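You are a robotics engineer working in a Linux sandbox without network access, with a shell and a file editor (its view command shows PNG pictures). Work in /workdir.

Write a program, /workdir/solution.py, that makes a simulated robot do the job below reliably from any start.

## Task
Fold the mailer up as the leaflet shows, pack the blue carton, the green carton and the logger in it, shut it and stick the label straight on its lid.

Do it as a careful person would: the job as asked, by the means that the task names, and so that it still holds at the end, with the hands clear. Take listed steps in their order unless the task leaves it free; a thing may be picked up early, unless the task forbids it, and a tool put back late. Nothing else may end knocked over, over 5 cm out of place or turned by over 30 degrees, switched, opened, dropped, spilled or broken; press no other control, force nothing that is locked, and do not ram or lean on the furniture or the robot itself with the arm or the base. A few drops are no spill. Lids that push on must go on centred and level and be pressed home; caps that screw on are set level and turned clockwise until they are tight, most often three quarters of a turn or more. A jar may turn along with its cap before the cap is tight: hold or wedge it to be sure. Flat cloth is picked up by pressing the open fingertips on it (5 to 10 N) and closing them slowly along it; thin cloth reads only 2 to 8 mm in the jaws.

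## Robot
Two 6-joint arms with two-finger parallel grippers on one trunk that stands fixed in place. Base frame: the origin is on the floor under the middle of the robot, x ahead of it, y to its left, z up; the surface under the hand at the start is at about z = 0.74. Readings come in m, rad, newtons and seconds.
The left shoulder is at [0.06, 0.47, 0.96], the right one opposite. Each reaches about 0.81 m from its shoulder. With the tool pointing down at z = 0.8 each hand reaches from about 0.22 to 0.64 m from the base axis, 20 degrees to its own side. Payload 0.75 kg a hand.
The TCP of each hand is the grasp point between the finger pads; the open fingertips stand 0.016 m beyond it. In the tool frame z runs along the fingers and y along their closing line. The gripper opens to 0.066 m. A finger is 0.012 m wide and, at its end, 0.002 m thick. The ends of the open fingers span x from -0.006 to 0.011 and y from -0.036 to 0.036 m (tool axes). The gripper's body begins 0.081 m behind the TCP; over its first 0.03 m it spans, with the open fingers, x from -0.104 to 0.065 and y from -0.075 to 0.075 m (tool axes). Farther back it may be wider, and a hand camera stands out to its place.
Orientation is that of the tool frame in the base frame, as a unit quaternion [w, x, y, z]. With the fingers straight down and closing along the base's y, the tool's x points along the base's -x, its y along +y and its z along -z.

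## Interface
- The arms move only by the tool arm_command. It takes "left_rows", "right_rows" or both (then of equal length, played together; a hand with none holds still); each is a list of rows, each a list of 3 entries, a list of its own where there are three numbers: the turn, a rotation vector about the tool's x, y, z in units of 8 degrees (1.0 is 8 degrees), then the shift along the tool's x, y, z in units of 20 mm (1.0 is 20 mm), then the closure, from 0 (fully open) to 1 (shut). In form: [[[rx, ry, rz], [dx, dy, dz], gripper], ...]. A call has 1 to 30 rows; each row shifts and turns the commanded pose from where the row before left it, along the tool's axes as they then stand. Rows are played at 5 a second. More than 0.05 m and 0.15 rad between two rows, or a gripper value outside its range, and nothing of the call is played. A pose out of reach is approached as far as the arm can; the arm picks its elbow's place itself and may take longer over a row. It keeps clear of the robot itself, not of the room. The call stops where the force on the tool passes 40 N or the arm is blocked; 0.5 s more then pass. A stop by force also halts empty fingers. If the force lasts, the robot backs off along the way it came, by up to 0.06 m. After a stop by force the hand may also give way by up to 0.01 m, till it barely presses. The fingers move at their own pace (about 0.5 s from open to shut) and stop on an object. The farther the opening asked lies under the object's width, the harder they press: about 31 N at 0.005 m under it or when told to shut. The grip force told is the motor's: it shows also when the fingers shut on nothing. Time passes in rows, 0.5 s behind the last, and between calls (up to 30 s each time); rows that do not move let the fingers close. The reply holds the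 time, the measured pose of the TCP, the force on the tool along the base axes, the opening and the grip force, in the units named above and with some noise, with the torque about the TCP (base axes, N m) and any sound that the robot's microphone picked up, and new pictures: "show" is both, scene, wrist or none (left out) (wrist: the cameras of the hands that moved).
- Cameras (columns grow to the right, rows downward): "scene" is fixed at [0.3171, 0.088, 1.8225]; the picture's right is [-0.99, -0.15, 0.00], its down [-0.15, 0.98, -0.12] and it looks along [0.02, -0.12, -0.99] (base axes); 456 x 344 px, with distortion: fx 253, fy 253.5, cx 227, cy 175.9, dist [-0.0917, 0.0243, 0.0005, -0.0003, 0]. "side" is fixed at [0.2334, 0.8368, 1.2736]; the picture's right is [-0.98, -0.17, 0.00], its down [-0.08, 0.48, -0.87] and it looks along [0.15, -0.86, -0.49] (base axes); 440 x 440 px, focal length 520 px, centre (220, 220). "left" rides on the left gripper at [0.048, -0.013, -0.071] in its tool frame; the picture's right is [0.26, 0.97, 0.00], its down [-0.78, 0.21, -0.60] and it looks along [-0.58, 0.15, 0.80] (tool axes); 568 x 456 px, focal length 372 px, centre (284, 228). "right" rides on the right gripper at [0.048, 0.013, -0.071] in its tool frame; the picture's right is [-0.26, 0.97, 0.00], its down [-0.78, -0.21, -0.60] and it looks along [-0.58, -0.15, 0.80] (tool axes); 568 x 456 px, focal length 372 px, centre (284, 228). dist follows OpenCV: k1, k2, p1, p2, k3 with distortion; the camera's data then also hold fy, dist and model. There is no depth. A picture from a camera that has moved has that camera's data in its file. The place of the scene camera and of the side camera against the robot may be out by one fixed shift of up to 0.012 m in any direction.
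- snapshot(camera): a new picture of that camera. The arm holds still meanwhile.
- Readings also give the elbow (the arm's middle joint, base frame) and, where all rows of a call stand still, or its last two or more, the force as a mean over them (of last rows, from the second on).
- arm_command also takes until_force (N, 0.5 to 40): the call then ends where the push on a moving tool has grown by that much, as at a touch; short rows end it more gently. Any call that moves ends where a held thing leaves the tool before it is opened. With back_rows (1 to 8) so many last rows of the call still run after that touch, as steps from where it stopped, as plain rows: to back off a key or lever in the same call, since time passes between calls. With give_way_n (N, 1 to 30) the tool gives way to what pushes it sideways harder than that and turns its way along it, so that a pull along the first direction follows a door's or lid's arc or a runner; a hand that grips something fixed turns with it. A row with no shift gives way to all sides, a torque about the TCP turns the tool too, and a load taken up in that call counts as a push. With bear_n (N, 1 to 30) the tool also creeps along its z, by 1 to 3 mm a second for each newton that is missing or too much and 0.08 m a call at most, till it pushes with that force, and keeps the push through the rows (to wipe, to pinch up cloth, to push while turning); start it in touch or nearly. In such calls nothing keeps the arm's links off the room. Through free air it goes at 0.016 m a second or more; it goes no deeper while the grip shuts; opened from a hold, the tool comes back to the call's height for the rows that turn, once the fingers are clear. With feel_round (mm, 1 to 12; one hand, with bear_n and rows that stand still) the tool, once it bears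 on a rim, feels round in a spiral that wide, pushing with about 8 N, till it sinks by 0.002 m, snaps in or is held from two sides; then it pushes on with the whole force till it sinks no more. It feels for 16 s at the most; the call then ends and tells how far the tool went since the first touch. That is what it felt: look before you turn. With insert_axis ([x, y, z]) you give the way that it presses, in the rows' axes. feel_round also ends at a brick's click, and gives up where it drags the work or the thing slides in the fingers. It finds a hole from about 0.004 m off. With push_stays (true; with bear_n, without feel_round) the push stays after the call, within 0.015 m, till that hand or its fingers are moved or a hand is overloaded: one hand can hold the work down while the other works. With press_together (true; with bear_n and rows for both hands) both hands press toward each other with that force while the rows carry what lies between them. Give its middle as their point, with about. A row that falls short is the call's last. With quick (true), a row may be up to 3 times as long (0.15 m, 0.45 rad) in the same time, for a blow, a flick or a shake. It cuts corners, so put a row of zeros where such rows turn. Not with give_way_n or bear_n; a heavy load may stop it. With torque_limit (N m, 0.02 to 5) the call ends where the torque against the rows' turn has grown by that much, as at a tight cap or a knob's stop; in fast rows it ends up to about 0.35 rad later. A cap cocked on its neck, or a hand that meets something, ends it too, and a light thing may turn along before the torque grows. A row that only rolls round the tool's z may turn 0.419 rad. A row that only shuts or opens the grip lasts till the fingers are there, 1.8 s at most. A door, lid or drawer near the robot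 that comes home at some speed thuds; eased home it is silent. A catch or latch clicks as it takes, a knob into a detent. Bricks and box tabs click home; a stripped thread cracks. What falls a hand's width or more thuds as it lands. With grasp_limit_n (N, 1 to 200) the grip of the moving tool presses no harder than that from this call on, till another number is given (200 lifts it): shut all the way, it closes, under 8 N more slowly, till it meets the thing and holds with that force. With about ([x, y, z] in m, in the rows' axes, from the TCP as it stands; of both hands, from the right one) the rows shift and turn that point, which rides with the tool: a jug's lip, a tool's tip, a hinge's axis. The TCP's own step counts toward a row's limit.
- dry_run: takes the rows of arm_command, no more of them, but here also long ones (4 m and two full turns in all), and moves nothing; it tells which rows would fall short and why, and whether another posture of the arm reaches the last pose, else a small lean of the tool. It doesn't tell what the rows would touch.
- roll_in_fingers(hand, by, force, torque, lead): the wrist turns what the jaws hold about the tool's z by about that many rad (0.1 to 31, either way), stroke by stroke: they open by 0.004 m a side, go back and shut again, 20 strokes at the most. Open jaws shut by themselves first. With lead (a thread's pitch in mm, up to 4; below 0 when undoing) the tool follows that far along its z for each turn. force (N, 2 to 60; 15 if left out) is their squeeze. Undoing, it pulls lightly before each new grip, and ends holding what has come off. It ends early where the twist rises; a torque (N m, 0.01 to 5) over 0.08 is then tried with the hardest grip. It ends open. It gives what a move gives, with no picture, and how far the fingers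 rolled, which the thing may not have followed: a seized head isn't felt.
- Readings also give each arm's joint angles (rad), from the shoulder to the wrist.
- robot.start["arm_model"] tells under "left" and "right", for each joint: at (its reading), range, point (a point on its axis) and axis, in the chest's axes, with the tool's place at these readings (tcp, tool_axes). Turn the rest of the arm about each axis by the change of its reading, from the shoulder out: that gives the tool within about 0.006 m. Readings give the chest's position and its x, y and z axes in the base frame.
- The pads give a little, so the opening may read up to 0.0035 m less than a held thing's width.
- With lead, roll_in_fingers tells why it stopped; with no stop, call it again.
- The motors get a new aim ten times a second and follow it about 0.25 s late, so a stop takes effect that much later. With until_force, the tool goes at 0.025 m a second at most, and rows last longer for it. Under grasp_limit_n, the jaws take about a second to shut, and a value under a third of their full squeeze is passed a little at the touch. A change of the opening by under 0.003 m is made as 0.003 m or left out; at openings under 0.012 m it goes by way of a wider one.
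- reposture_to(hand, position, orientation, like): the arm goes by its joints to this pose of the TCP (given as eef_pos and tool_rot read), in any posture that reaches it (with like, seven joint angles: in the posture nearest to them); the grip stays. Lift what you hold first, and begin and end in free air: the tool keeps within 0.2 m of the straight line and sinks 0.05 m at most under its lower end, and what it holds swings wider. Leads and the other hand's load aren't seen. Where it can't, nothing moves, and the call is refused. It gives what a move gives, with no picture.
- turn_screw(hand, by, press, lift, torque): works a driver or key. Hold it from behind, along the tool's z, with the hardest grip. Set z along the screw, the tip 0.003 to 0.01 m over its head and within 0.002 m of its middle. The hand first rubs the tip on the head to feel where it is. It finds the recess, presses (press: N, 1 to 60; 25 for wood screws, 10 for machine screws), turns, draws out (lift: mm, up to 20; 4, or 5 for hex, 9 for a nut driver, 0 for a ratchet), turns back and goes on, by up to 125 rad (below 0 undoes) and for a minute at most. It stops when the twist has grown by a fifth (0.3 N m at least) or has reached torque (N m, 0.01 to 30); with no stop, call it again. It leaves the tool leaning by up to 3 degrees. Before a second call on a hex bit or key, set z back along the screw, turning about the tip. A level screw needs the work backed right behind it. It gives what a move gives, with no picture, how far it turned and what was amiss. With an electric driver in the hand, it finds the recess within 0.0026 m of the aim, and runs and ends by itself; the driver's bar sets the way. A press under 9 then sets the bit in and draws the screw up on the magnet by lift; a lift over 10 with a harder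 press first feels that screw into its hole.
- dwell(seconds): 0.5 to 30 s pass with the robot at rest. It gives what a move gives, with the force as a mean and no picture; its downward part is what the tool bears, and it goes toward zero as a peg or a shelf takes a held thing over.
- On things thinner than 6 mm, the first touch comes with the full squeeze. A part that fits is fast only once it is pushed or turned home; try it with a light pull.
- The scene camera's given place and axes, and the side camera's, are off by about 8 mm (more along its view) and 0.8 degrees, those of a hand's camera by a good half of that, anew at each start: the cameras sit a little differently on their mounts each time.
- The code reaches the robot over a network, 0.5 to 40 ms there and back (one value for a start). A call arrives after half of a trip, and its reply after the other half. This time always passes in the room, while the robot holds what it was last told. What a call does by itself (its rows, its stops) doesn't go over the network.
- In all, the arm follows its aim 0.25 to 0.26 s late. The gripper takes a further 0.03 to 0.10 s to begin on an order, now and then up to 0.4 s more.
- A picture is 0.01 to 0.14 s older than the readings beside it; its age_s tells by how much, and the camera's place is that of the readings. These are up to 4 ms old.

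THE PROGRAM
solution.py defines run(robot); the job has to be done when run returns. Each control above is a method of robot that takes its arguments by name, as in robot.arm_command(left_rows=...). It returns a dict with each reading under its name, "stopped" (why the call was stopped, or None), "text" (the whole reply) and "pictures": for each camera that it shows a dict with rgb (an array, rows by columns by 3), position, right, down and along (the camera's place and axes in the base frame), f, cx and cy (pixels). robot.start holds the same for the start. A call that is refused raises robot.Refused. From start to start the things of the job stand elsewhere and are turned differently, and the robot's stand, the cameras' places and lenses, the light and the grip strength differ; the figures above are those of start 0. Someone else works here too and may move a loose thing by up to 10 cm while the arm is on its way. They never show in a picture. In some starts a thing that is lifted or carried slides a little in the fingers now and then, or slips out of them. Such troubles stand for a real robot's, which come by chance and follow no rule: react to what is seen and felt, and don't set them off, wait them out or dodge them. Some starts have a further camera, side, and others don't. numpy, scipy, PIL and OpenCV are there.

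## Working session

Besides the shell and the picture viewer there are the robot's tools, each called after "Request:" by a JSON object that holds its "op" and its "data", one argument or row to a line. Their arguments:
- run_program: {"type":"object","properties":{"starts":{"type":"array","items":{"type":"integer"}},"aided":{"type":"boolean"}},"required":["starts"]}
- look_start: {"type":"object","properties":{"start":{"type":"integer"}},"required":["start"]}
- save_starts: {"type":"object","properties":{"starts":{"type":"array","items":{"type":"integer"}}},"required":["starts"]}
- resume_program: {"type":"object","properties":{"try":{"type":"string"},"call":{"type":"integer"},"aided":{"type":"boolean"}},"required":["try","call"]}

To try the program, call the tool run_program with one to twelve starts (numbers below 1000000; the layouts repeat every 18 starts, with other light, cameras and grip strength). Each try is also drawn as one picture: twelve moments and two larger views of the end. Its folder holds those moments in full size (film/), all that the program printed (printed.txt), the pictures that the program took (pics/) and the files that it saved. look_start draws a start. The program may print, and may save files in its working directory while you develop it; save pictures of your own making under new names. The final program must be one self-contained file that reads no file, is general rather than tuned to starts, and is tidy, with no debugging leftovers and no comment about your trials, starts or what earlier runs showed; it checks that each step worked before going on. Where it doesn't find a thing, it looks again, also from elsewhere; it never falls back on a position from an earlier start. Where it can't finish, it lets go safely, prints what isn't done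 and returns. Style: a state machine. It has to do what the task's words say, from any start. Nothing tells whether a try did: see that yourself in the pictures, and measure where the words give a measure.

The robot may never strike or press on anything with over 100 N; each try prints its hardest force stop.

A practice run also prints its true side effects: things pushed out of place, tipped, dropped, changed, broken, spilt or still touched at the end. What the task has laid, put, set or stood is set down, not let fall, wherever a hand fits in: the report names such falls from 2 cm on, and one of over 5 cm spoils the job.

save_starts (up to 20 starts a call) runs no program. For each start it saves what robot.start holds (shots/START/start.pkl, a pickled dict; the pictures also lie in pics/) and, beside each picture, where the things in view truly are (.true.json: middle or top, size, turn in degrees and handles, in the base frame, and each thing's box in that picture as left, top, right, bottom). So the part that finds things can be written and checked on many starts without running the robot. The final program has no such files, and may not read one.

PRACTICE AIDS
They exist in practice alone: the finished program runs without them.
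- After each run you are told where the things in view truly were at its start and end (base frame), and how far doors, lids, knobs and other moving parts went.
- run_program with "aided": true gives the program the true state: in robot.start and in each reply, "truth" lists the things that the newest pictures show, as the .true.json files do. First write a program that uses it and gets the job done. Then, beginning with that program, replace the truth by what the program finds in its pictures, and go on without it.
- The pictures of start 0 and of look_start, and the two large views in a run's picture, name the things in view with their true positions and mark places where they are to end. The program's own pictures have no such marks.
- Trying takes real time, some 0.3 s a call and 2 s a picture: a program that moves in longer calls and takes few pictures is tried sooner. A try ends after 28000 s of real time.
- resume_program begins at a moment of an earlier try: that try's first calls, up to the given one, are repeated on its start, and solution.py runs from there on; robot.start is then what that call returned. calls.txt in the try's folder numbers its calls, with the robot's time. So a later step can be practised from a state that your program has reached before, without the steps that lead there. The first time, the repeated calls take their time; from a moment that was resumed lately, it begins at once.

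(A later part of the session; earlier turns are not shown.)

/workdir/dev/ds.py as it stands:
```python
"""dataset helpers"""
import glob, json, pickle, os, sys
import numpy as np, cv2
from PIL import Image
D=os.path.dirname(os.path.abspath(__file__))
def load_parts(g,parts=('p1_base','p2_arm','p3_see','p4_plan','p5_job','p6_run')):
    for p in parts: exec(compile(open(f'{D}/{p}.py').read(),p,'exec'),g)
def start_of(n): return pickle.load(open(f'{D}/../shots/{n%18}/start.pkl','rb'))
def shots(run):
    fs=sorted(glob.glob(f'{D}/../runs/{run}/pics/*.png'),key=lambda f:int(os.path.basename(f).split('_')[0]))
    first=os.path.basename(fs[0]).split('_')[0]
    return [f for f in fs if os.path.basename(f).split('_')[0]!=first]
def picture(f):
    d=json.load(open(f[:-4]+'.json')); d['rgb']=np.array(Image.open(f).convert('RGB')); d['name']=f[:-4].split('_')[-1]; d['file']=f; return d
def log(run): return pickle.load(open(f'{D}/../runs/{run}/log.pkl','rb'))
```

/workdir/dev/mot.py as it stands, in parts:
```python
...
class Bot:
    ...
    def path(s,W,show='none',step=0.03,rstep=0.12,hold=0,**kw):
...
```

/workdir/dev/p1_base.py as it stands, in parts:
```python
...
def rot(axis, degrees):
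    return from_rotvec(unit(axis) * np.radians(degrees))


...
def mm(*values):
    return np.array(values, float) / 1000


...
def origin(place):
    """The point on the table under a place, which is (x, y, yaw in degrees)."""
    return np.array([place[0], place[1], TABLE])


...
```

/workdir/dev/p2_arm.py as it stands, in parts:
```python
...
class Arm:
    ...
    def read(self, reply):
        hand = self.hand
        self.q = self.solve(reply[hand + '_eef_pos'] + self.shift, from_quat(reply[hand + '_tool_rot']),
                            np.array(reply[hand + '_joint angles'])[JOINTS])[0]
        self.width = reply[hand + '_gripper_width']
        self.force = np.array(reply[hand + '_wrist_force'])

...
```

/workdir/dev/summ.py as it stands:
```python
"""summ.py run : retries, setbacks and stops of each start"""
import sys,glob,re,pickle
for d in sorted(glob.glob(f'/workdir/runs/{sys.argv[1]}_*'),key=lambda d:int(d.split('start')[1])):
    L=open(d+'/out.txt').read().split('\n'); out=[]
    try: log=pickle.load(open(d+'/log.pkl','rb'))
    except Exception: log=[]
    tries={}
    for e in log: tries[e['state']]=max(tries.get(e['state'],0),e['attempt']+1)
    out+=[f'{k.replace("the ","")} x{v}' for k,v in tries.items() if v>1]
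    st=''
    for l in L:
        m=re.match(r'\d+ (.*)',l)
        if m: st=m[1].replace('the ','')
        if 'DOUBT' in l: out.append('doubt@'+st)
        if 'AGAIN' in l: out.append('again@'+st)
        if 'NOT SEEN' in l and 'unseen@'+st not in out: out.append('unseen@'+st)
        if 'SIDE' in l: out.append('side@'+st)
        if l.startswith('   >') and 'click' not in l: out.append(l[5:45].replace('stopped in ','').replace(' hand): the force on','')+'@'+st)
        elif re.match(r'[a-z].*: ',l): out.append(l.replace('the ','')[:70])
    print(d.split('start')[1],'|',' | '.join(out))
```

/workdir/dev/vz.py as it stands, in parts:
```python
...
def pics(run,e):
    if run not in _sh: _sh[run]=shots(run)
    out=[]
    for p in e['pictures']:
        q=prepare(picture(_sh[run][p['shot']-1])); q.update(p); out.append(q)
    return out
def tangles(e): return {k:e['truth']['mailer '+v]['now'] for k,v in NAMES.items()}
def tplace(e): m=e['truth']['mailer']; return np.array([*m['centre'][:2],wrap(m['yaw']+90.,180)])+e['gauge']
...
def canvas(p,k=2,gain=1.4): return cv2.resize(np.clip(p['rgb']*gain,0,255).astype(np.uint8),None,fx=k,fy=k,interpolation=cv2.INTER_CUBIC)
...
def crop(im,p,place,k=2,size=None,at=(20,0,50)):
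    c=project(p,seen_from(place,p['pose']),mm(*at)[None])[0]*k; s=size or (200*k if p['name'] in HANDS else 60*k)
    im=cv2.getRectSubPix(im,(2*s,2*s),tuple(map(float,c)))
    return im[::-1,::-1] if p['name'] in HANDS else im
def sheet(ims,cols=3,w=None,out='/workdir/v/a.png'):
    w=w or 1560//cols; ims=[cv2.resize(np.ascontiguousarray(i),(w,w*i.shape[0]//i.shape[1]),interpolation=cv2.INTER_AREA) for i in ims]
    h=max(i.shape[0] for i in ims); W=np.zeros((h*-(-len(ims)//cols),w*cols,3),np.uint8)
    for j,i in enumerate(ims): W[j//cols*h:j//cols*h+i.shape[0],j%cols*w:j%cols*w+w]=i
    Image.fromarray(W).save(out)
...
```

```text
truly, at the start (base frame, m): mailer middle [0.334, -0.028, 0.741], turned -114.0 degrees; blue carton middle [0.273, 0.338, 0.763], turned 86.0 degrees; mailer inside top [0.338, -0.03, 0.743], turned -114.0 degrees; green carton middle [0.348, 0.332, 0.758], turned 86.0 degrees; logger middle [0.419, 0.327, 0.757], turned 86.0 degrees; label middle [0.395, -0.325, 0.815], turned -70.0 degrees; mailer back wall middle [0.408, -0.062, 0.741], turned to -0.0 degrees (shut 90.0, open 0.0); mailer right outer wall middle [0.283, -0.141, 0.741], turned to -0.0 degrees (shut 90.0, open 0.0); mailer right back ear middle [0.36, -0.167, 0.741], turned to 0.0 degrees (shut 90.0, open 0.0); mailer front wall middle [0.26, 0.005, 0.741], turned to 0.0 degrees (shut 90.0, open 0.0); mailer right wall top middle [0.271, -0.169, 0.741], turned to 0.0 degrees (shut 90.0, open 0.0); mailer lid middle [0.481, -0.095, 0.741], turned to -0.0 degrees (shut 90.0, open 0.0); mailer right front ear middle [0.213, -0.102, 0.741], turned to -0.0 degrees (shut 90.0, open 0.0); mailer right lid wing middle [0.439, -0.19, 0.741], turned to 0.0 degrees (shut 90.0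, open 0.0); mailer left back ear middle [0.454, 0.045, 0.741], turned to 0.0 degrees (shut 90.0, open 0.0); mailer right inner wall middle [0.258, -0.197, 0.741], turned to 0.0 degrees (shut 90.0, open 0.0)
truly, at the end (base frame, m): mailer middle [0.399, 0.069, 0.741], turned -69.0 degrees; blue carton middle [0.381, 0.123, 0.758], turned 20.0 degrees; mailer inside top [0.403, 0.07, 0.743], turned -69.0 degrees; green carton middle [0.421, 0.021, 0.753], turned 22.0 degrees; logger middle [0.402, 0.068, 0.752], turned 21.0 degrees; label middle [0.409, 0.051, 0.796], turned -69.0 degrees; mailer left wall top middle [0.366, 0.156, 0.797], turned to 79.6 degrees (shut 90.0, open 0.0); mailer left front ear middle [0.338, 0.145, 0.768], turned to 89.5 degrees (shut 90.0, open 0.0); mailer left outer wall middle [0.365, 0.159, 0.769], turned to 89.6 degrees (shut 90.0, open 0.0); mailer left lid wing middle [0.37, 0.149, 0.774], turned to 88.9 degrees (shut 90.0, open 0.0); mailer left inner wall middle [0.368, 0.152, 0.771], turned to 99.6 degrees (shut 90.0, open 0.0); sample board middle [0.348, 0.332, 0.744], turned 86.0 degrees; mailer left back ear middle [0.394, 0.166, 0.767], turned to 89.5 degrees (shut 90.0, open 0.0); mailer front wall middle [0.348, 0.05, 0.769], turned to 89.3 degrees (shut 90.0, open 0.0); mailer tuck flap middle [0.351, 0.051, 0.768], turned to 88.0 degrees (shut 90.0, open 0.0); mailer lid middle [0.4, 0.069, 0.794], turned to 91.5 degrees (shut 90.0, open 0.0)
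truly, parts that move: mailer back wall turns from 90 (shut) to 0 (open) degrees: -0 at the start, -0 to 91.1 on the way, 91 at the end; mailer right outer wall turns from 90 (shut) to 0 (open) degrees: -0 at the start, -0.2 to 90.5 on the way, 89.6 at the end; mailer right back ear turns from 90 (shut) to 0 (open) degrees: 0 at the start, -1.4 to 133.6 on the way, 89.5 at the end; mailer front wall turns from 90 (shut) to 0 (open) degrees: 0 at the start, 0 to 128.1 on the way, 89.3 at the end; mailer right wall top turns from 90 (shut) to 0 (open) degrees: 0 at the start, 0 to 98.6 on the way, 81.1 at the end; mailer lid turns from 90 (shut) to 0 (open) degrees: -0 at the start, -23.7 to 91.5 on the way, 91.5 at the end; mailer right front ear turns from 90 (shut) to 0 (open) degrees: -0 at the start, -0 to 136.1 on the way, 89.5 at the end; mailer right lid wing turns from 90 (shut) to 0 (open) degrees: 0 at the start, -0.1 to 144 on the way, 88.9 at the end
undone [] calls 624 real 1825 s

start 91: the program ran to its end; ended at 1175 s after 652 calls; force stops 2, the hardest at 40 N; side effects: none; picture: runs/099_start91/film.png
truly, at the start (base frame, m): mailer middle [0.327, 0.029, 0.741], turned -128.0 degrees; blue carton middle [0.304, 0.342, 0.763], turned 98.0 degrees; mailer inside top [0.33, 0.026, 0.743], turned -128.0 degrees; green carton middle [0.378, 0.353, 0.758], turned 98.0 degrees; logger middle [0.449, 0.364, 0.757], turned 98.0 degrees; label middle [0.306, -0.38, 0.815], turned -72.0 degrees; mailer right outer wall middle [0.25, -0.068, 0.741], turned to -0.0 degrees (shut 90.0, open 0.0); mailer front wall middle [0.263, 0.079, 0.741], turned to 0.0 degrees (shut 90.0, open 0.0); mailer right front ear middle [0.192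, -0.012, 0.741], turned to -0.0 degrees (shut 90.0, open 0.0); mailer right wall top middle [0.231, -0.092, 0.741], turned to 0.0 degrees (shut 90.0, open 0.0); mailer back wall middle [0.391, -0.022, 0.741], turned to -0.0 degrees (shut 90.0, open 0.0); mailer right back ear middle [0.317, -0.112, 0.741], turned to 0.0 degrees (shut 90.0, open 0.0); mailer right inner wall middle [0.212, -0.116, 0.741], turned to 0.0 degrees (shut 90.0, open 0.0); mailer left outer wall middle [0.403, 0.125, 0.741], turned to -0.0 degrees (shut 90.0, open 0.0); mailer right lid wing middle [0.389, -0.154, 0.741], turned to 0.0 degrees (shut 90.0, open 0.0); mailer lid middle [0.453, -0.072, 0.741], turned to -0.0 degrees (shut 90.0, open 0.0)
truly, at the end (base frame, m): mailer middle [0.41, 0.061, 0.741], turned -61.0 degrees; blue carton middle [0.384, 0.11, 0.758], turned 29.0 degrees; mailer inside top [0.413, 0.063, 0.743], turned -61.0 degrees; green carton middle [0.436, 0.013, 0.753], turned 31.0 degrees; logger middle [0.412, 0.06, 0.752], turned 29.0 degrees; label middle [0.423, 0.043, 0.796], turned -62.0 degrees; mailer left wall top middle [0.365, 0.142, 0.797], turned to 80.3 degrees (shut 90.0, open 0.0); mailer left front ear middle [0.338, 0.127, 0.768], turned to 89.5 degrees (shut 90.0, open 0.0); label feeder middle [0.342, -0.368, 0.777], turned -72.0 degrees; mailer left outer wall middle [0.363, 0.145, 0.769], turned to 89.6 degrees (shut 90.0, open 0.0); mailer left inner wall middle [0.367, 0.139, 0.771], turned to 98.9 degrees (shut 90.0, open 0.0); mailer left lid wing middle [0.369, 0.136, 0.774], turned to 88.9 degrees (shut 90.0, open 0.0); mailer left back ear middle [0.391, 0.157, 0.767], turned to 89.5 degrees (shut 90.0, open 0.0); sample board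 middle [0.378, 0.353, 0.744], turned 98.0 degrees; mailer front wall middle [0.363, 0.035, 0.769], turned to 89.4 degrees (shut 90.0, open 0.0); mailer tuck flap middle [0.365, 0.036, 0.768], turned to 88.0 degrees (shut 90.0, open 0.0)
truly, parts that move: mailer right outer wall turns from 90 (shut) to 0 (open) degrees: -0 at the start, -1.7 to 90.5 on the way, 89.6 at the end; mailer front wall turns from 90 (shut) to 0 (open) degrees: 0 at the start, 0 to 133 on the way, 89.4 at the end; mailer right front ear turns from 90 (shut) to 0 (open) degrees: -0 at the start, -0 to 139.9 on the way, 89.5 at the end; mailer right wall top turns from 90 (shut) to 0 (open) degrees: 0 at the start, -5.3 to 98.6 on the way, 80.5 at the end; mailer back wall turns from 90 (shut) to 0 (open) degrees: -0 at the start, -0 to 91.1 on the way, 91 at the end; mailer right back ear turns from 90 (shut) to 0 (open) degrees: 0 at the start, -1.3 to 135.5 on the way, 89.5 at the end; mailer right inner wall turns from 90 (shut) to 0 (open) degrees: 0 at the start, 0 to 111.4 on the way, 98.7 at the end; mailer left outer wall turns from 90 (shut) to 0 (open) degrees: -0 at the start, -0.2 to 90.5 on the way, 89.6 at the end
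undone [] calls 652 real 1866 s

start 92: the program ran to its end; ended at 1113 s after 604 calls; force stops 0; side effects: none; picture: runs/099_start92/film.png
truly, at the start (base frame, m): mailer middle [0.353, 0.07, 0.741], turned -92.0 degrees; blue carton middle [0.359, 0.452, 0.763], turned 73.0 degrees; mailer inside top [0.357, 0.069, 0.743], turned -92.0 degrees; green carton middle [0.431, 0.429, 0.758], turned 73.0 degrees; logger middle [0.499, 0.408, 0.757], turned 73.0 degrees; label middle [0.416, -0.32, 0.815], turned -66.0 degrees; mailer front wall middle [0.272, 0.073, 0.741], turned to 0.0 degrees (shut 90.0, open 0.0); mailer right front ear middle [0.268, -0.043, 0.741], turned to -0.0 degrees (shut 90.0, open 0.0); mailer right outer wall middle [0.348, -0.054, 0.741], turned to -0.0 degrees (shut 90.0, open 0.0); mailer right wall top middle [0.347, -0.085, 0.741], turned to 0.0 degrees (shut 90.0, open 0.0); mailer right inner wall middle [0.346, -0.115, 0.741], turned to 0.0 degrees (shut 90.0, open 0.0); mailer back wall middle [0.435, 0.066, 0.741], turned to -0.0 degrees (shut 90.0, open 0.0); mailer right back ear middle [0.429, -0.05, 0.741], turned to 0.0 degrees (shut 90.0, open 0.0); mailer left front ear middle [0.278, 0.189, 0.741], turned to -0.0 degrees (shut 90.0, open 0.0); mailer left outer wall middle [0.358, 0.193, 0.741], turned to -0.0 degrees (shut 90.0, open 0.0); mailer left wall top middle [0.359, 0.224, 0.741], turned to 0.0 degrees (shut 90.0, open 0.0)
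truly, at the end (base frame, m): mailer middle [0.401, 0.028, 0.741], turned -60.0 degrees; blue carton middle [0.375, 0.077, 0.758], turned 29.0 degrees; mailer inside top [0.405, 0.03, 0.743], turned -60.0 degrees; green carton middle [0.428, -0.015, 0.753], turned 29.0 degrees; logger middle [0.403, 0.028, 0.752], turned 29.0 degrees; label middle [0.413, 0.013, 0.796], turned -61.0 degrees; mailer left wall top middle [0.356, 0.109, 0.797], turned to 80.4 degrees (shut 90.0, open 0.0); mailer left front ear middle [0.329, 0.094, 0.768], turned to 89.5 degrees (shut 90.0, open 0.0); mailer left outer wall middle [0.354, 0.112, 0.769], turned to 89.6 degrees (shut 90.0, open 0.0); mailer left inner wall middle [0.358, 0.106, 0.771], turned to 98.8 degrees (shut 90.0, open 0.0); mailer left lid wing middle [0.36, 0.102, 0.774], turned to 88.9 degrees (shut 90.0, open 0.0); mailer left back ear middle [0.382, 0.124, 0.767], turned to 89.5 degrees (shut 90.0, open 0.0); mailer lid middle [0.402, 0.028, 0.794], turned to 91.3 degrees (shut 90.0, open 0.0); label feeder middle [0.451, -0.304, 0.777], turned -66.0 degrees; mailer front wall middle [0.354, 0.001, 0.769], turned to 89.2 degrees (shut 90.0, open 0.0); mailer tuck flap middle [0.357, 0.003, 0.768], turned to 88.2 degrees (shut 90.0, open 0.0)
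truly, parts that move: mailer front wall turns from 90 (shut) to 0 (open) degrees: 0 at the start, 0 to 128.9 on the way, 89.2 at the end; mailer right front ear turns from 90 (shut) to 0 (open) degrees: -0 at the start, -0 to 137.7 on the way, 89.5 at the end; mailer right outer wall turns from 90 (shut) to 0 (open) degrees: -0 at the start, -1.6 to 90.5 on the way, 89.6 at the end; mailer right wall top turns from 90 (shut) to 0 (open) degrees: 0 at the start, -4.8 to 98.6 on the way, 80.5 at the end; mailer right inner wall turns from 90 (shut) to 0 (open) degrees: 0 at the start, -0.2 to 111.4 on the way, 98.6 at the end; mailer back wall turns from 90 (shut) to 0 (open) degrees: -0 at the start, -0 to 91.4 on the way, 91.2 at the end; mailer right back ear turns from 90 (shut) to 0 (open) degrees: 0 at the start, -1.4 to 134.7 on the way, 89.5 at the end; mailer left front ear turns from 90 (shut) to 0 (open) degrees: -0 at the start, -0 to 138.4 on the way, 89.5 at the end
undone [] calls 604 real 1868 s

start 93: the program ran to its end; ended at 1132 s after 617 calls; force stops 0; side effects: none; picture: runs/099_start93/film.png
truly, at the start (base frame, m): mailer middle [0.365, -0.015, 0.741], turned -117.0 degrees; blue carton middle [0.33, 0.344, 0.763], turned 72.0 degrees; mailer inside top [0.368, -0.016, 0.743], turned -117.0 degrees; green carton middle [0.401, 0.32, 0.758], turned 72.0 degrees; logger middle [0.469, 0.298, 0.757], turned 72.0 degrees; label middle [0.451, -0.387, 0.815], turned -75.0 degrees; sample board middle [0.401, 0.32, 0.744], turned 72.0 degrees; mailer right outer wall middle [0.31, -0.125, 0.741], turned to -0.0 degrees (shut 90.0, open 0.0); mailer right back ear middle [0.385, -0.154, 0.741], turned to 0.0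 degrees (shut 90.0, open 0.0); mailer right wall top middle [0.296, -0.153, 0.741], turned to 0.0 degrees (shut 90.0, open 0.0); mailer back wall middle [0.438, -0.051, 0.741], turned to -0.0 degrees (shut 90.0, open 0.0); mailer right front ear middle [0.241, -0.083, 0.741], turned to -0.0 degrees (shut 90.0, open 0.0); mailer front wall middle [0.292, 0.022, 0.741], turned to 0.0 degrees (shut 90.0, open 0.0); mailer right inner wall middle [0.282, -0.18, 0.741], turned to 0.0 degrees (shut 90.0, open 0.0); mailer right lid wing middle [0.463, -0.181, 0.741], turned to 0.0 degrees (shut 90.0, open 0.0); mailer lid middle [0.509, -0.087, 0.741], turned to -0.0 degrees (shut 90.0, open 0.0)
truly, at the end (base frame, m): mailer middle [0.412, 0.051, 0.741], turned -62.0 degrees; blue carton middle [0.387, 0.104, 0.758], turned 26.0 degrees; mailer inside top [0.415, 0.053, 0.743], turned -62.0 degrees; green carton middle [0.437, 0.006, 0.753], turned 28.0 degrees; logger middle [0.415, 0.05, 0.752], turned 27.0 degrees; label middle [0.423, 0.034, 0.797], turned -62.0 degrees; mailer left wall top middle [0.369, 0.133, 0.797], turned to 80.3 degrees (shut 90.0, open 0.0); mailer left front ear middle [0.342, 0.118, 0.768], turned to 89.5 degrees (shut 90.0, open 0.0); mailer left outer wall middle [0.367, 0.136, 0.769], turned to 89.6 degrees (shut 90.0, open 0.0); mailer left inner wall middle [0.37, 0.129, 0.771], turned to 98.8 degrees (shut 90.0, open 0.0); mailer left lid wing middle [0.373, 0.126, 0.774], turned to 88.9 degrees (shut 90.0, open 0.0); mailer left back ear middle [0.395, 0.147, 0.767], turned to 89.5 degrees (shut 90.0, open 0.0); sample board middle [0.401, 0.321, 0.744], turned 72.0 degrees; mailer front wall middle [0.364, 0.025, 0.769], turned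 to 89.3 degrees (shut 90.0, open 0.0); mailer tuck flap middle [0.367, 0.027, 0.768], turned to 88.0 degrees (shut 90.0, open 0.0); mailer lid middle [0.412, 0.051, 0.794], turned to 91.5 degrees (shut 90.0, open 0.0)
truly, parts that move: mailer right outer wall turns from 90 (shut) to 0 (open) degrees: -0 at the start, -0.2 to 90.4 on the way, 89.6 at the end; mailer right back ear turns from 90 (shut) to 0 (open) degrees: 0 at the start, -1.4 to 132.4 on the way, 89.5 at the end; mailer right wall top turns from 90 (shut) to 0 (open) degrees: 0 at the start, 0 to 98.7 on the way, 80.5 at the end; mailer back wall turns from 90 (shut) to 0 (open) degrees: -0 at the start, -0.1 to 91.3 on the way, 91 at the end; mailer right front ear turns from 90 (shut) to 0 (open) degrees: -0 at the start, -0 to 137 on the way, 89.5 at the end; mailer front wall turns from 90 (shut) to 0 (open) degrees: 0 at the start, 0 to 129 on the way, 89.3 at the end; mailer right inner wall turns from 90 (shut) to 0 (open) degrees: 0 at the start, 0 to 110.9 on the way, 98.6 at the end; mailer right lid wing turns from 90 (shut) to 0 (open) degrees: 0 at the start, -1.5 to 145.1 on the way, 88.9 at the end
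undone [] calls 617 real 1891 s

start 94: the program ran to its end; ended at 1261 s after 700 calls; force stops 0; side effects: none; picture: runs/099_start94/film.png
truly, at the start (base frame, m): mailer middle [0.324, -0.04, 0.741], turned -126.0 degrees; blue carton middle [0.389, 0.283, 0.763], turned -174.0 degrees; mailer inside top [0.328, -0.042, 0.743], turned -126.0 degrees; green carton middle [0.381, 0.357, 0.758], turned -174.0 degrees; logger middle [0.373, 0.429, 0.757], turned -174.0 degrees; label middle [0.337, -0.311, 0.815], turned -104.0 degrees; mailer back wall middle [0.391, -0.087, 0.741], turned to -0.0 degrees (shut 90.0, open 0.0); mailer front wall middle [0.258, 0.008, 0.741], turned to 0.0 degrees (shut 90.0, open 0.0); sample board middle [0.381, 0.357, 0.744], turned -174.0 degrees; mailer left back ear middle [0.457, 0.008, 0.741], turned to 0.0 degrees (shut 90.0, open 0.0); mailer left outer wall middle [0.396, 0.061, 0.741], turned to -0.0 degrees (shut 90.0, open 0.0); mailer right back ear middle [0.322, -0.181, 0.741], turned to 0.0 degrees (shut 90.0, open 0.0); mailer lid middle [0.455, -0.134, 0.741], turned to -0.0 degrees (shut 90.0, open 0.0); mailer right outer wall middle [0.252, -0.14, 0.741], turned to -0.0 degrees (shut 90.0, open 0.0); mailer left wall top middle [0.414, 0.086, 0.741], turned to 0.0 degrees (shut 90.0, open 0.0); mailer left front ear middle [0.327, 0.101, 0.741], turned to -0.0 degrees (shut 90.0, open 0.0)
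truly, at the end (base frame, m): mailer middle [0.396, 0.074, 0.741], turned -68.0 degrees; blue carton middle [0.377, 0.126, 0.758], turned -159.0 degrees; mailer inside top [0.399, 0.075, 0.743], turned -68.0 degrees; green carton middle [0.414, 0.028, 0.753], turned 21.0 degrees; logger middle [0.397, 0.074, 0.752], turned 22.0 degrees; label middle [0.405, 0.055, 0.796], turned -69.0 degrees; mailer left wall top middle [0.361, 0.16, 0.797], turned to 80.5 degrees (shut 90.0, open 0.0); mailer left front ear middle [0.333, 0.149, 0.768], turned to 89.5 degrees (shut 90.0, open 0.0); mailer left outer wall middle [0.36, 0.163, 0.769], turned to 89.6 degrees (shut 90.0, open 0.0); mailer left lid wing middle [0.365, 0.153, 0.774], turned to 88.9 degrees (shut 90.0, open 0.0); mailer left inner wall middle [0.363, 0.156, 0.771], turned to 98.7 degrees (shut 90.0, open 0.0); label feeder middle [0.374, -0.32, 0.777], turned -104.0 degrees; mailer left back ear middle [0.389, 0.171, 0.767], turned to 89.5 degrees (shut 90.0, open 0.0); mailer front wall middle [0.345, 0.054, 0.769], turned to 89.4 degrees (shut 90.0, open 0.0); mailer tuck flap middle [0.348, 0.055, 0.768], turned to 88.0 degrees (shut 90.0, open 0.0); mailer lid middle [0.396, 0.074, 0.794], turned to 91.5 degrees (shut 90.0, open 0.0)
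truly, parts that move: mailer back wall turns from 90 (shut) to 0 (open) degrees: -0 at the start, -0.1 to 91.1 on the way, 91 at the end; mailer front wall turns from 90 (shut) to 0 (open) degrees: 0 at the start, 0 to 134.2 on the way, 89.4 at the end; mailer left back ear turns from 90 (shut) to 0 (open) degrees: 0 at the start, -0.9 to 133.1 on the way, 89.5 at the end; mailer left outer wall turns from 90 (shut) to 0 (open) degrees: -0 at the start, -1.6 to 90.4 on the way, 89.6 at the end; mailer right back ear turns from 90 (shut) to 0 (open) degrees: 0 at the start, -1 to 135 on the way, 89.5 at the end; mailer lid turns from 90 (shut) to 0 (open) degrees: -0 at the start, -22.6 to 91.5 on the way, 91.5 at the end; mailer right outer wall turns from 90 (shut) to 0 (open) degrees: -0 at the start, -0.2 to 90.5 on the way, 89.6 at the end; mailer left wall top turns from 90 (shut) to 0 (open) degrees: 0 at the start, -5 to 98.2 on the way, 80.5 at the end
undone [] calls 700 real 1985 s

start 95: the program ran to its end; ended at 1168 s after 627 calls; force stops 0; side effects: none; picture: runs/099_start95/film.png
truly, at the start (base frame, m): mailer middle [0.283, 0.015, 0.741], turned -90.0 degrees; blue carton middle [0.377, 0.322, 0.763], turned -94.0 degrees; mailer inside top [0.287, 0.015, 0.743], turned -90.0 degrees; green carton middle [0.303, 0.328, 0.758], turned -94.0 degrees; logger middle [0.231, 0.334, 0.757], turned -94.0 degrees; label middle [0.35, -0.379, 0.815], turned -61.0 degrees; sample board middle [0.303, 0.328, 0.744], turned -94.0 degrees; mailer back wall middle [0.364, 0.015, 0.741], turned to -0.0 degrees (shut 90.0, open 0.0); mailer front wall middle [0.201, 0.014, 0.741], turned to 0.0 degrees (shut 90.0, open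 0.0); mailer right outer wall middle [0.283, -0.109, 0.741], turned to -0.0 degrees (shut 90.0, open 0.0); mailer right back ear middle [0.363, -0.101, 0.741], turned to 0.0 degrees (shut 90.0, open 0.0); mailer right front ear middle [0.203, -0.102, 0.741], turned to -0.0 degrees (shut 90.0, open 0.0); mailer right wall top middle [0.283, -0.14, 0.741], turned to 0.0 degrees (shut 90.0, open 0.0); mailer left outer wall middle [0.282, 0.138, 0.741], turned to -0.0 degrees (shut 90.0, open 0.0); mailer left back ear middle [0.362, 0.131, 0.741], turned to 0.0 degrees (shut 90.0, open 0.0); mailer lid middle [0.444, 0.016, 0.741], turned to -0.0 degrees (shut 90.0, open 0.0)
truly, at the end (base frame, m): mailer middle [0.41, 0.05, 0.741], turned -61.0 degrees; blue carton middle [0.386, 0.098, 0.758], turned -151.0 degrees; mailer inside top [0.414, 0.052, 0.743], turned -61.0 degrees; green carton middle [0.435, 0.004, 0.753], turned -152.0 degrees; logger middle [0.413, 0.049, 0.752], turned -151.0 degrees; label middle [0.422, 0.031, 0.797], turned -62.0 degrees; mailer left wall top middle [0.366, 0.131, 0.797], turned to 79.9 degrees (shut 90.0, open 0.0); sample board middle [0.303, 0.328, 0.744], turned -94.0 degrees; mailer left front ear middle [0.339, 0.117, 0.768], turned to 89.5 degrees (shut 90.0, open 0.0); mailer left outer wall middle [0.364, 0.134, 0.769], turned to 89.6 degrees (shut 90.0, open 0.0); mailer left inner wall middle [0.368, 0.128, 0.771], turned to 99.3 degrees (shut 90.0, open 0.0); mailer left lid wing middle [0.37, 0.125, 0.774], turned to 88.9 degrees (shut 90.0, open 0.0); mailer left back ear middle [0.392, 0.146, 0.767], turned to 89.5 degrees (shut 90.0, open 0.0); label feeder middle [0.383, -0.361, 0.777], turned -61.0 degrees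; mailer front wall middle [0.363, 0.024, 0.769], turned to 89.3 degrees (shut 90.0, open 0.0); mailer tuck flap middle [0.365, 0.026, 0.768], turned to 88.0 degrees (shut 90.0, open 0.0)
truly, parts that move: mailer back wall turns from 90 (shut) to 0 (open) degrees: -0 at the start, -0.1 to 91.1 on the way, 91 at the end; mailer front wall turns from 90 (shut) to 0 (open) degrees: 0 at the start, 0 to 129.7 on the way, 89.3 at the end; mailer right outer wall turns from 90 (shut) to 0 (open) degrees: -0 at the start, -0.2 to 90.5 on the way, 89.6 at the end; mailer right back ear turns from 90 (shut) to 0 (open) degrees: 0 at the start, -0.8 to 133.9 on the way, 89.5 at the end; mailer right front ear turns from 90 (shut) to 0 (open) degrees: -0 at the start, -0 to 140.5 on the way, 89.5 at the end; mailer right wall top turns from 90 (shut) to 0 (open) degrees: 0 at the start, 0 to 98.5 on the way, 80.3 at the end; mailer left outer wall turns from 90 (shut) to 0 (open) degrees: -0 at the start, -1.7 to 90.5 on the way, 89.6 at the end; mailer left back ear turns from 90 (shut) to 0 (open) degrees: 0 at the start, -1 to 133.9 on the way, 89.5 at the end
undone [] calls 627 real 1857 s
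```

```bash
cd /workdir; python3 dev/summ.py 099 | cut -c1-420; grep -h "label seen" runs/099_*/out.txt | awk 'NR%3==0'; grep -A8 "pack the logger" runs/099_start95/out.txt | cut -c1-120
```

```text
84 | unseen@survey table
85 | unseen@stick label on
86 | 
87 | 
88 | fold left back ear in x2
89 | roll left inner wall in x3 | 79 row 2 (left hand): the for@pry front wall | moving mailer: a move was stopped | 91 row 1 (left hand): the for@pry front wall | moving mailer: a move was stopped | 105 row 3 (right hand): the f@pry front wall | moving mailer: a move was stopped | roll left inner wall in: front and back walls do not come upright | roll left inner wall in: front and back walls do not come upright
90 | doubt@fold left back ear in
91 | 96 row 2 (left hand): the for@pry front wall | moving mailer: a move was stopped | 107 row 2 (right hand): the f@pry front wall | moving mailer: a move was stopped
92 | 
93 | pry tuck flap x2
94 | pry front wall x3 | pry front wall: finger missed edge
95 | 
  label seen at [  1.8 -20.4  56.7] true [  2.  -20.6  56. ] -0 [0.794, 0.798]
  label seen at [  3.5 -21.1  56.1] true [  2.  -21.5  56. ] -1 [0.794, 0.798]
  label seen at [  0.3 -18.8  56.6] true [ -0.2 -18.5  57. ] -1 [0.795, 0.798]
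  label seen at [  2.8 -20.6  56.5] true [  3.1 -21.5  56. ] -1 [0.794, 0.798]
  label seen at [  2.7 -20.1  55.4] true [  2.9 -19.6  56. ] -2 [0.794, 0.798]
  label seen at [  3.8 -22.3  56.1] true [  2.7 -22.   57. ] 0 [0.795, 0.798]
  label seen at [  3.  -22.2  55.9] true [  3.4 -21.7  56. ] 0 [0.795, 0.798]
  label seen at [  2.8 -22.3  55.9] true [  2.7 -22.5  56. ] -1 [0.794, 0.798]
  label seen at [  2.9 -19.3  56.6] true [  1.5 -19.8  56. ] -1 [0.794, 0.798]
  label seen at [  2.8 -20.6  56.9] true [  2.5 -20.2  57. ] 0 [0.795, 0.798]
  label seen at [  2.4 -21.2  55.3] true [  2.4 -20.5  56. ] -1 [0.794, 0.798]
  label seen at [  0.8 -22.6  56.6] true [  1.  -22.5  57. ] -1 [0.795, 0.798]
461 pack the logger
  spot logger [-0.4  0.3  0.5] -0.3 
  spot logger [-0.7  0.6  0.5] -0.2 
  held logger [-1.3  0.6 -2.9] [-0.  -1.2 -0.2] err [ 0.6  0.8 -2. ]
  [488]  | [437.8  50.7  -0.2] [-0.1 -0.2 -0.2] 
  in blue carton [ 0.9 53.3 18. ] 0 tilt 0
  in green carton [ -1.7 -52.8  13. ] -1 tilt 0
  in logger [ 1.1 -2.7 12. ] 0 tilt 0
488 fold the left wing in
```

View /workdir/runs/099_start89/film.png

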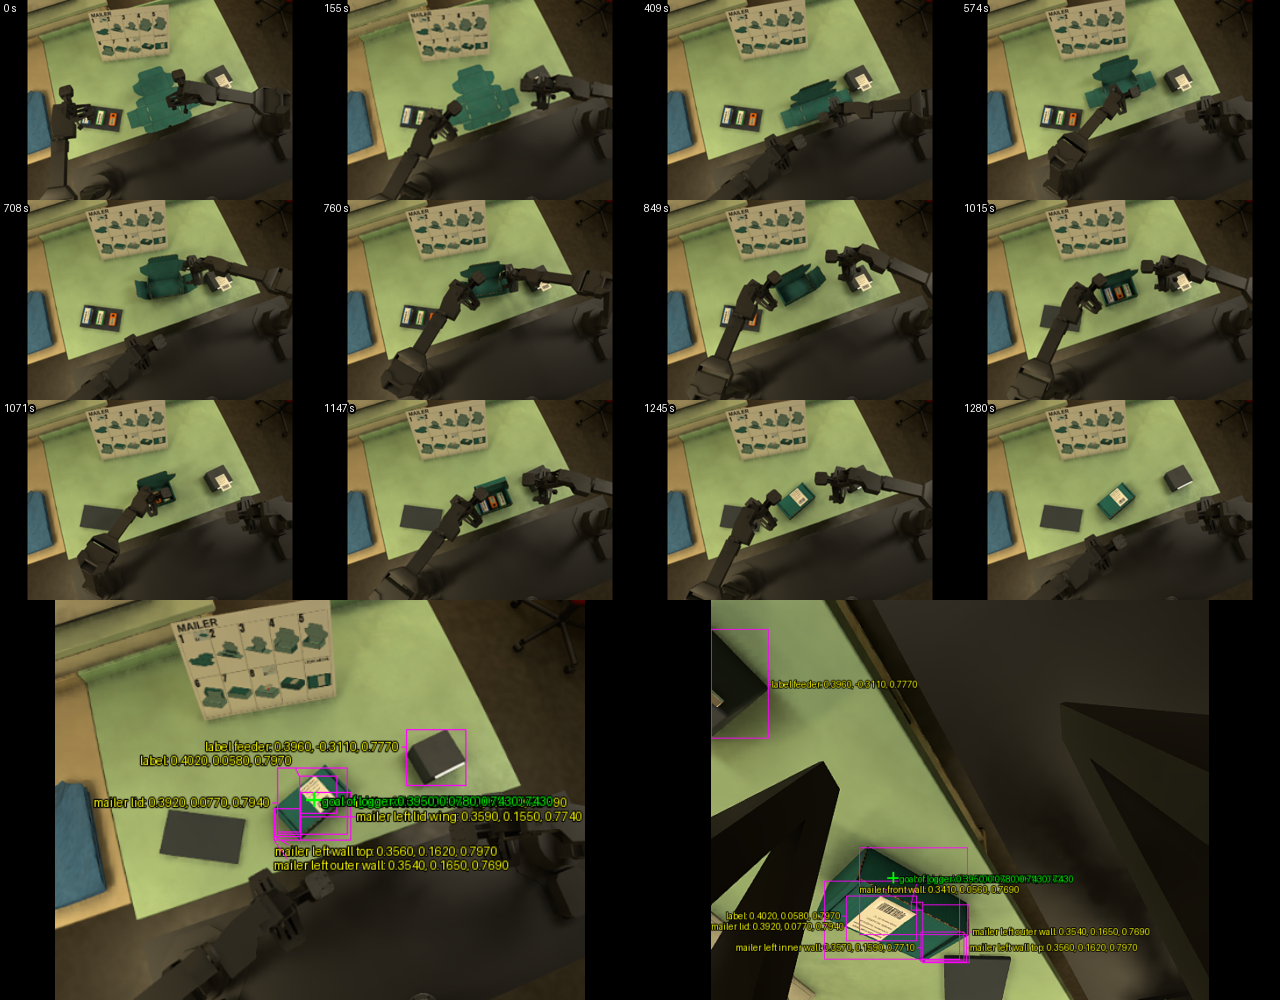

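```bash
cd /workdir; for s in 89 91 94; do echo == $s; sed -n '/pry the front wall/,/raise the front wall/p' runs/099_start$s/out.txt | cut -c1-110; done; sed -n '/[0-9] roll the left/,/lock the left/p' runs/099_start89/out.txt | cut -c1-150; grep -h "walls" runs/099_*/out.txt | cut -c1-70;  grep -h "walls" runs/096_*/out.txt | cut -c1-70
```

```text
== 89
71 pry the front wall
  slide [390.  40.   0.]
   > 79 stopped in row 2 (left hand): the force on the tool passed its limit at 40 N (the readings are from af
moving the mailer: a move was stopped
  [84] Ri=17(14) | [353.6  52.2   0.2] [0.6 0.2 0.2] 
  slide [390.  40.   0.]
   > 91 stopped in row 1 (left hand): the force on the tool passed its limit at 40 N (the readings are from af
moving the mailer: a move was stopped
  [96]  | [358.5  52.6   0.5] [0.4 0.6 0.5] 
  slide [390.  40.   0.]
   > 105 stopped in row 3 (right hand): the force on the tool passed its limit at 40 N (the readings are from 
moving the mailer: a move was stopped
  [110]  | [377.8  49.8  -0.8] [0.8 0.8 0.2] 
  by left
  [126] front=17(18) | [385.3  46.8  -0.7] [0.3 0.8 0.3] 
126 raise the front wall
== 91
90 pry the front wall
  slide [390.  10.   0.]
   > 96 stopped in row 2 (left hand): the force on the tool passed its limit at 40 N (the readings are from af
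moving the mailer: a move was stopped
  [101]  | [349.5  10.   -5.3] [ 0.  -0.1 -0.3] 
  slide [390.  10.   0.]
   > 107 stopped in row 2 (right hand): the force on the tool passed its limit at 40 N (the readings are from 
moving the mailer: a move was stopped
  [112]  | [351.6   9.5  -5.5] [ 0.1  0.4 -0.5] 
  slide [390.  10.   0.]
  [129]  | [392.9  10.5  -0.4] [ 0.5  0.4 -0.4] 
  by left
  [145] front=17(19) | [399.8   8.   -0. ] [ 0.3 -0.1 -0. ] 
145 raise the front wall
== 94
130 pry the front wall
  by left
pry the front wall: the finger missed the edge
  [143]  | [439.3 -10.8   9.7] [-0.1 -0.1 -0.3] 
  by left
  [159] front=5(5) | [440.7 -12.2   9.7] [-0.7 -0.6 -0.3] 
  slide [410. -20.   0.]
  [176]  | [415.2 -19.7   1.5] [-0.2 -1.  -0.5] 
  by right
  [192] front=21(21) | [423.2 -17.3   0.8] [-0.2 -0.6 -0.2] 
192 raise the front wall
362 roll the left inner wall in
  drag [460.  -0. -10.]
  [374]  | [454.5   0.5  -9.5] [-0.5  0.5  0.5] 
  walls [93.3 74.1] [92.6, 75.3, 77.9, 82.0, 107.2, 87.9]
roll the left inner wall in: the front and back walls do not come upright
  [387] lid=2(1) | [437.3   7.6  -2.6] [-0.7  0.6  0.4] 
  drag [460.  -0. -10.]
  [399]  | [454.6   1.6  -9. ] [-0.4  0.6  0. ] 
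  walls [93.1 83.2] [92.4, 83.4, 77.8, 82.0, 107.9, 87.7]
  walls [93.2 75. ] [92.6, 75.1, 77.8, 82.0, 107.2, 87.7]
roll the left inner wall in: the front and back walls do not come upright
  [416] Ro=39(38) | [443.   10.2  -8. ] [-0.1  0.2 -0. ] 
  walls [88.3 89.4] [87.7, 91.0, 77.9, 82.0, 99.4, 94.1]
  walls [88.7 87.9] [88.1, 88.0, 77.9, 82.0, 98.7, 93.7]
   > 434 heard: click, click
  [443] front=90(89) back=89(90) tuck=13(13) Lbe=90(90) Lfe=90(90) Lo=90(90) Lt=84(80) Li=96(99) Rbe=84(85) Rfe=86(84) | [436.8   9.1  -9.4] [-0.3  1.
443 lock the left side wall
  walls [88.1 84.1] [86.6, 84.7, 77.7, 79.9, 98.5, 92.9]
  walls [87.8 84.2] [86.5, 84.7, 77.7, 79.9, 97.5, 92.0]
  walls [87.6 86.3] [86.6, 87.5, 75.4, 79.8, 115.1, 97.3]
  walls [89.9 84.4] [88.4, 84.5, 76.7, 80.3, 94.4, 96.1]
  walls [88.1 85.1] [87.0, 85.4, 76.7, 80.3, 95.8, 97.0]
  walls [90.  86.4] [89.0, 87.1, 76.8, 79.9, 102.8, 95.0]
  walls [89.7 89.7] [88.9, 90.4, 79.8, 79.1, 106.2, 97.0]
  walls [88.9 86.9] [88.0, 87.5, 79.8, 79.1, 105.0, 95.7]
  walls [93.3 74.1] [92.6, 75.3, 77.9, 82.0, 107.2, 87.9]
roll the left inner wall in: the front and back walls do not come upri
  walls [93.1 83.2] [92.4, 83.4, 77.8, 82.0, 107.9, 87.7]
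  walls [93.2 75. ] [92.6, 75.1, 77.8, 82.0, 107.2, 87.7]
roll the left inner wall in: the front and back walls do not come upri
  walls [88.3 89.4] [87.7, 91.0, 77.9, 82.0, 99.4, 94.1]
  walls [88.7 87.9] [88.1, 88.0, 77.9, 82.0, 98.7, 93.7]
  walls [89.1 84.9] [87.9, 85.2, 78.6, 78.8, 89.6, 91.8]
  walls [92.  85.2] [91.3, 86.3, 79.9, 78.5, 101.2, 96.4]
  walls [89.1 83.9] [88.3, 85.8, 79.9, 78.5, 101.2, 94.5]
  walls [88.4 84.5] [87.6, 85.9, 78.0, 80.0, 101.5, 96.1]
  walls [88.  85.3] [87.2, 86.0, 78.0, 80.0, 99.4, 94.4]
  walls [90. 87.] [88.7, 88.0, 77.6, 79.6, 99.8, 95.5]
  walls [88.2 84.3] [87.1, 86.6, 77.5, 80.4, 97.8, 94.5]
  walls [88.1 85.3] [86.9, 86.6, 77.5, 80.4, 95.4, 93.0]
  walls [90. 85.] [89.3, 86.1, 78.0, 80.0, 93.2, 91.4]
  walls [91.  84.1] [90.2, 84.7, 78.5, 83.0, 101.6, 95.7]
  walls [88.3 85.3] [87.6, 85.8, 78.5, 83.0, 100.1, 94.3]
  walls [89.3 87.4] [88.3, 90.7, 76.8, 78.3, 102.4, 96.2]
  walls [89.8 84.9] [88.6, 85.1, 78.7, 77.5, 94.9, 95.7]
  walls [90.3 83.3] [88.4, 84.9, 77.6, 79.6, 95.6, 96.2]
  walls [87.8 85.3] [85.7, 86.4, 77.6, 79.6, 92.3, 93.6]
  walls [90.5 86.5] [89.4, 86.4, 77.9, 79.8, 108.2, 103.3]
  walls [90.1 87.2] [89.4, 88.3, 79.1, 80.6, 101.4, 92.6]
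  walls [91.1 86.6] [90.2, 87.5, 77.6, 77.9, 96.9, 97.1]
  walls [89.  86.3] [88.1, 87.2, 77.6, 77.9, 97.3, 97.1]
  walls [90.8 87.1] [90.1, 88.3, 76.0, 80.3, 103.6, 98.1]
  walls [88.8 86.6] [88.1, 87.5, 76.0, 80.3, 99.5, 95.0]
  walls [92.1 88.7] [91.5, 89.5, 89.5, 89.5, 99.2, 105.6]
  walls [90.6 85.9] [89.6, 87.8, 89.5, 89.5, 97.3, 103.3]
  walls [91.9 89.6] [91.2, 90.5, 89.5, 89.5, 105.3, 104.6]
  walls [94.8 88.3] [91.2, 90.5, 89.5, 89.5, 102.2, 100.7]
  walls [100.5  87.6] [91.2, 90.5, 89.5, 89.5, 100.5, 97.7]
roll the left inner wall in: the front and back walls do not come upri
  walls [92.  90.4] [91.2, 90.8, 89.5, 89.5, 102.2, 103.7]
  walls [95.5 89.2] [91.2, 90.8, 89.5, 89.5, 99.3, 103.6]
  walls [99.6 89.2] [91.1, 90.8, 89.5, 89.5, 98.0, 106.2]
roll the left inner wall in: the front and back walls do not come upri
  walls [91.8 90.2] [90.9, 90.6, 89.5, 89.5, 96.9, 93.9]
  walls [94.8 89.6] [90.9, 90.6, 89.5, 89.5, 95.3, 92.4]
  walls [98.7 89.9] [90.9, 90.6, 89.5, 89.5, 91.8, 91.4]
roll the left inner wall in: the front and back walls do not come upri
  walls [92.  91.1] [91.2, 91.4, 89.5, 89.5, 100.6, 104.5]
  walls [94.3 90.6] [91.2, 91.3, 89.5, 89.5, 96.3, 102.9]
  walls [98.4 89.8] [91.1, 91.2, 89.5, 89.5, 93.5, 104.5]
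roll the left inner wall in: the front and back walls do not come upri
  walls [86.5 83.9] [85.6, 85.4, 78.4, 79.1, 95.9, 94.0]
  walls [88.4 88. ] [87.5, 89.0, 78.4, 79.1, 94.7, 93.7]
  walls [89.5 85.7] [88.2, 88.0, 80.1, 81.0, 107.5, 94.3]
  walls [87.3 82.8] [86.5, 83.3, 79.7, 80.6, 100.0, 94.8]
  walls [88.2 88.4] [87.3, 87.1, 79.7, 80.6, 99.6, 94.7]
  walls [90.8 86.6] [89.7, 87.3, 79.3, 79.0, 97.7, 96.7]
  walls [88.9 87.4] [87.9, 88.1, 79.3, 79.0, 96.3, 95.5]
```

```bash
cd /workdir; cat > /tmp/a.py <<'E'
exec(open('/workdir/dev/vz.py').read())
import glob,os
ims=[]
for d in sorted(glob.glob('/workdir/runs/09[69]_*')):
    run=os.path.basename(d)
    if run=='096_start75': continue
    for e in [x for x in log(run) if x['kind']=='walls'][:3 if run[-2:]=='89' else 1]:
        tp=tplace(e); p,R,w=e['hands']['right']; Rm=rot(Z,tp[2])
        tips=[1000*(p+R@mm(2.3,f*(w*500+1),16)-origin(tp))@Rm*[1,-1,1] for f in (-1,1)]; tips.sort(key=lambda t:t[0])
        a=tangles(e); print(run[-2:],e['n'],(e['place']*[1000,1000,1]).round(),'moved',np.r_[((tp-e['place'])*[1000,1000,0]@Rm)[:2],(tp-e['place'])[2]].round(1),*[t.round() for t in tips],[round(a[k]) for k in ('front','back','right front ear','right back ear')])
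        if run[-2:]=='89': ims.append(crop(canvas(pics(run,e)[0],3),pics(run,e)[0],e['place'],3,size=200,at=(0,-85,45)))
sheet(ims,3,450)
E
python3 /tmp/a.py
```

```text
66 358 [436.  -8.  -8.] moved [0.2 0.4 0. ] [-10.  91.  43.] [27. 88. 53.] [90, 85, 96, 102]
67 333 [457.  -8. -18.] moved [-0.6 -0.6 -1. ] [-8. 88. 42.] [27. 84. 52.] [88, 91, 96, 102]
68 321 [438.  -7.  -8.] moved [-0.1 -0.6  0.3] [-10.  90.  42.] [27. 88. 51.] [89, 85, 96, 95]
69 411 [458. -14. -18.] moved [ 0.9 -1.   0.2] [-10.  90.  43.] [26. 87. 52.] [88, 85, 96, 96]
70 382 [454.  -7. -19.] moved [-0.1  0.4 -0.1] [-7. 88. 40.] [28. 86. 49.] [89, 86, 103, 108]
71 356 [458.   3.  -9.] moved [-0.3 -0.2 -0.4] [-10.  90.  43.] [27. 87. 52.] [89, 88, 93, 101]
73 355 [454. -20.  -9.] moved [-0.  -0.2  0.1] [-10.  91.  42.] [27. 88. 51.] [90, 88, 97, 97]
77 360 [457. -16.  -8.] moved [-0.9 -0.5 -0.7] [-7. 90. 43.] [29. 86. 52.] [86, 85, 94, 96]
80 370 [459.  -5. -19.] moved [ 0.1 -0.2 -0.8] [-7. 88. 42.] [29. 84. 52.] [88, 88, 94, 108]
82 367 [456.   3. -18.] moved [ 1.3 -0.3  0.3] [-9. 90. 43.] [27. 87. 53.] [86, 83, 95, 100]
83 376 [458. -16.  -9.] moved [-0.3 -0.3 -0.4] [-9. 92. 41.] [27. 89. 50.] [90, 87, 97, 98]
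84 348 [437.  -7.  -8.] moved [-0.2  0.8  0. ] [-9. 92. 43.] [28. 89. 52.] [87, 85, 93, 98]
85 345 [456.  -9. -19.] moved [-1.  -1.3 -0.3] [-7. 84. 42.] [30. 81. 52.] [87, 88, 97, 115]
86 367 [439.  -8.  -9.] moved [ 0.4 -0.9 -0.2] [-10.  91.  41.] [27. 88. 51.] [88, 84, 96, 94]
87 384 [458. -18. -19.] moved [ 0.2 -0.9 -0.2] [-10.  91.  41.] [26. 88. 51.] [89, 87, 95, 103]
88 382 [459.  -7. -19.] moved [ 1.  -0.7 -0.3] [-8. 86. 41.] [27. 83. 51.] [89, 90, 97, 106]
89 382 [455.   1.  -9.] moved [-6.5 -0.5  0.5] [-3. 94. 39.] [34. 92. 48.] [93, 75, 88, 107]
89 407 [455.   2.  -9.] moved [-0.5 -0.7 -0. ] [-8. 93. 42.] [29. 90. 52.] [92, 83, 88, 108]
89 411 [455.   2.  -9.] moved [-7.6 -1.  -1. ] [-7. 94. 42.] [31. 90. 48.] [93, 75, 88, 107]
90 351 [459. -17.  -8.] moved [ 0.5 -0.8  0.2] [-10.  93.  42.] [27. 90. 52.] [88, 85, 92, 90]
91 375 [458. -17.  -9.] moved [-0.9 -0.7  0.8] [-9. 90. 43.] [27. 88. 52.] [91, 86, 96, 101]
92 339 [456.  -7.  -9.] moved [-1.2 -1.5 -0.5] [-8. 89. 42.] [29. 86. 51.] [88, 86, 96, 102]
93 344 [457. -18. -19.] moved [0.4 0.2 0.1] [-9. 90. 42.] [26. 87. 52.] [89, 88, 96, 100]
94 433 [459. -17.  -9.] moved [-0.2  0.4  0.1] [-10.  91.  42.] [27. 88. 52.] [87, 87, 94, 98]
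95 361 [456. -16.  -9.] moved [ 0.5 -0.4 -0.3] [-9. 92. 42.] [28. 88. 52.] [89, 86, 91, 93]
```

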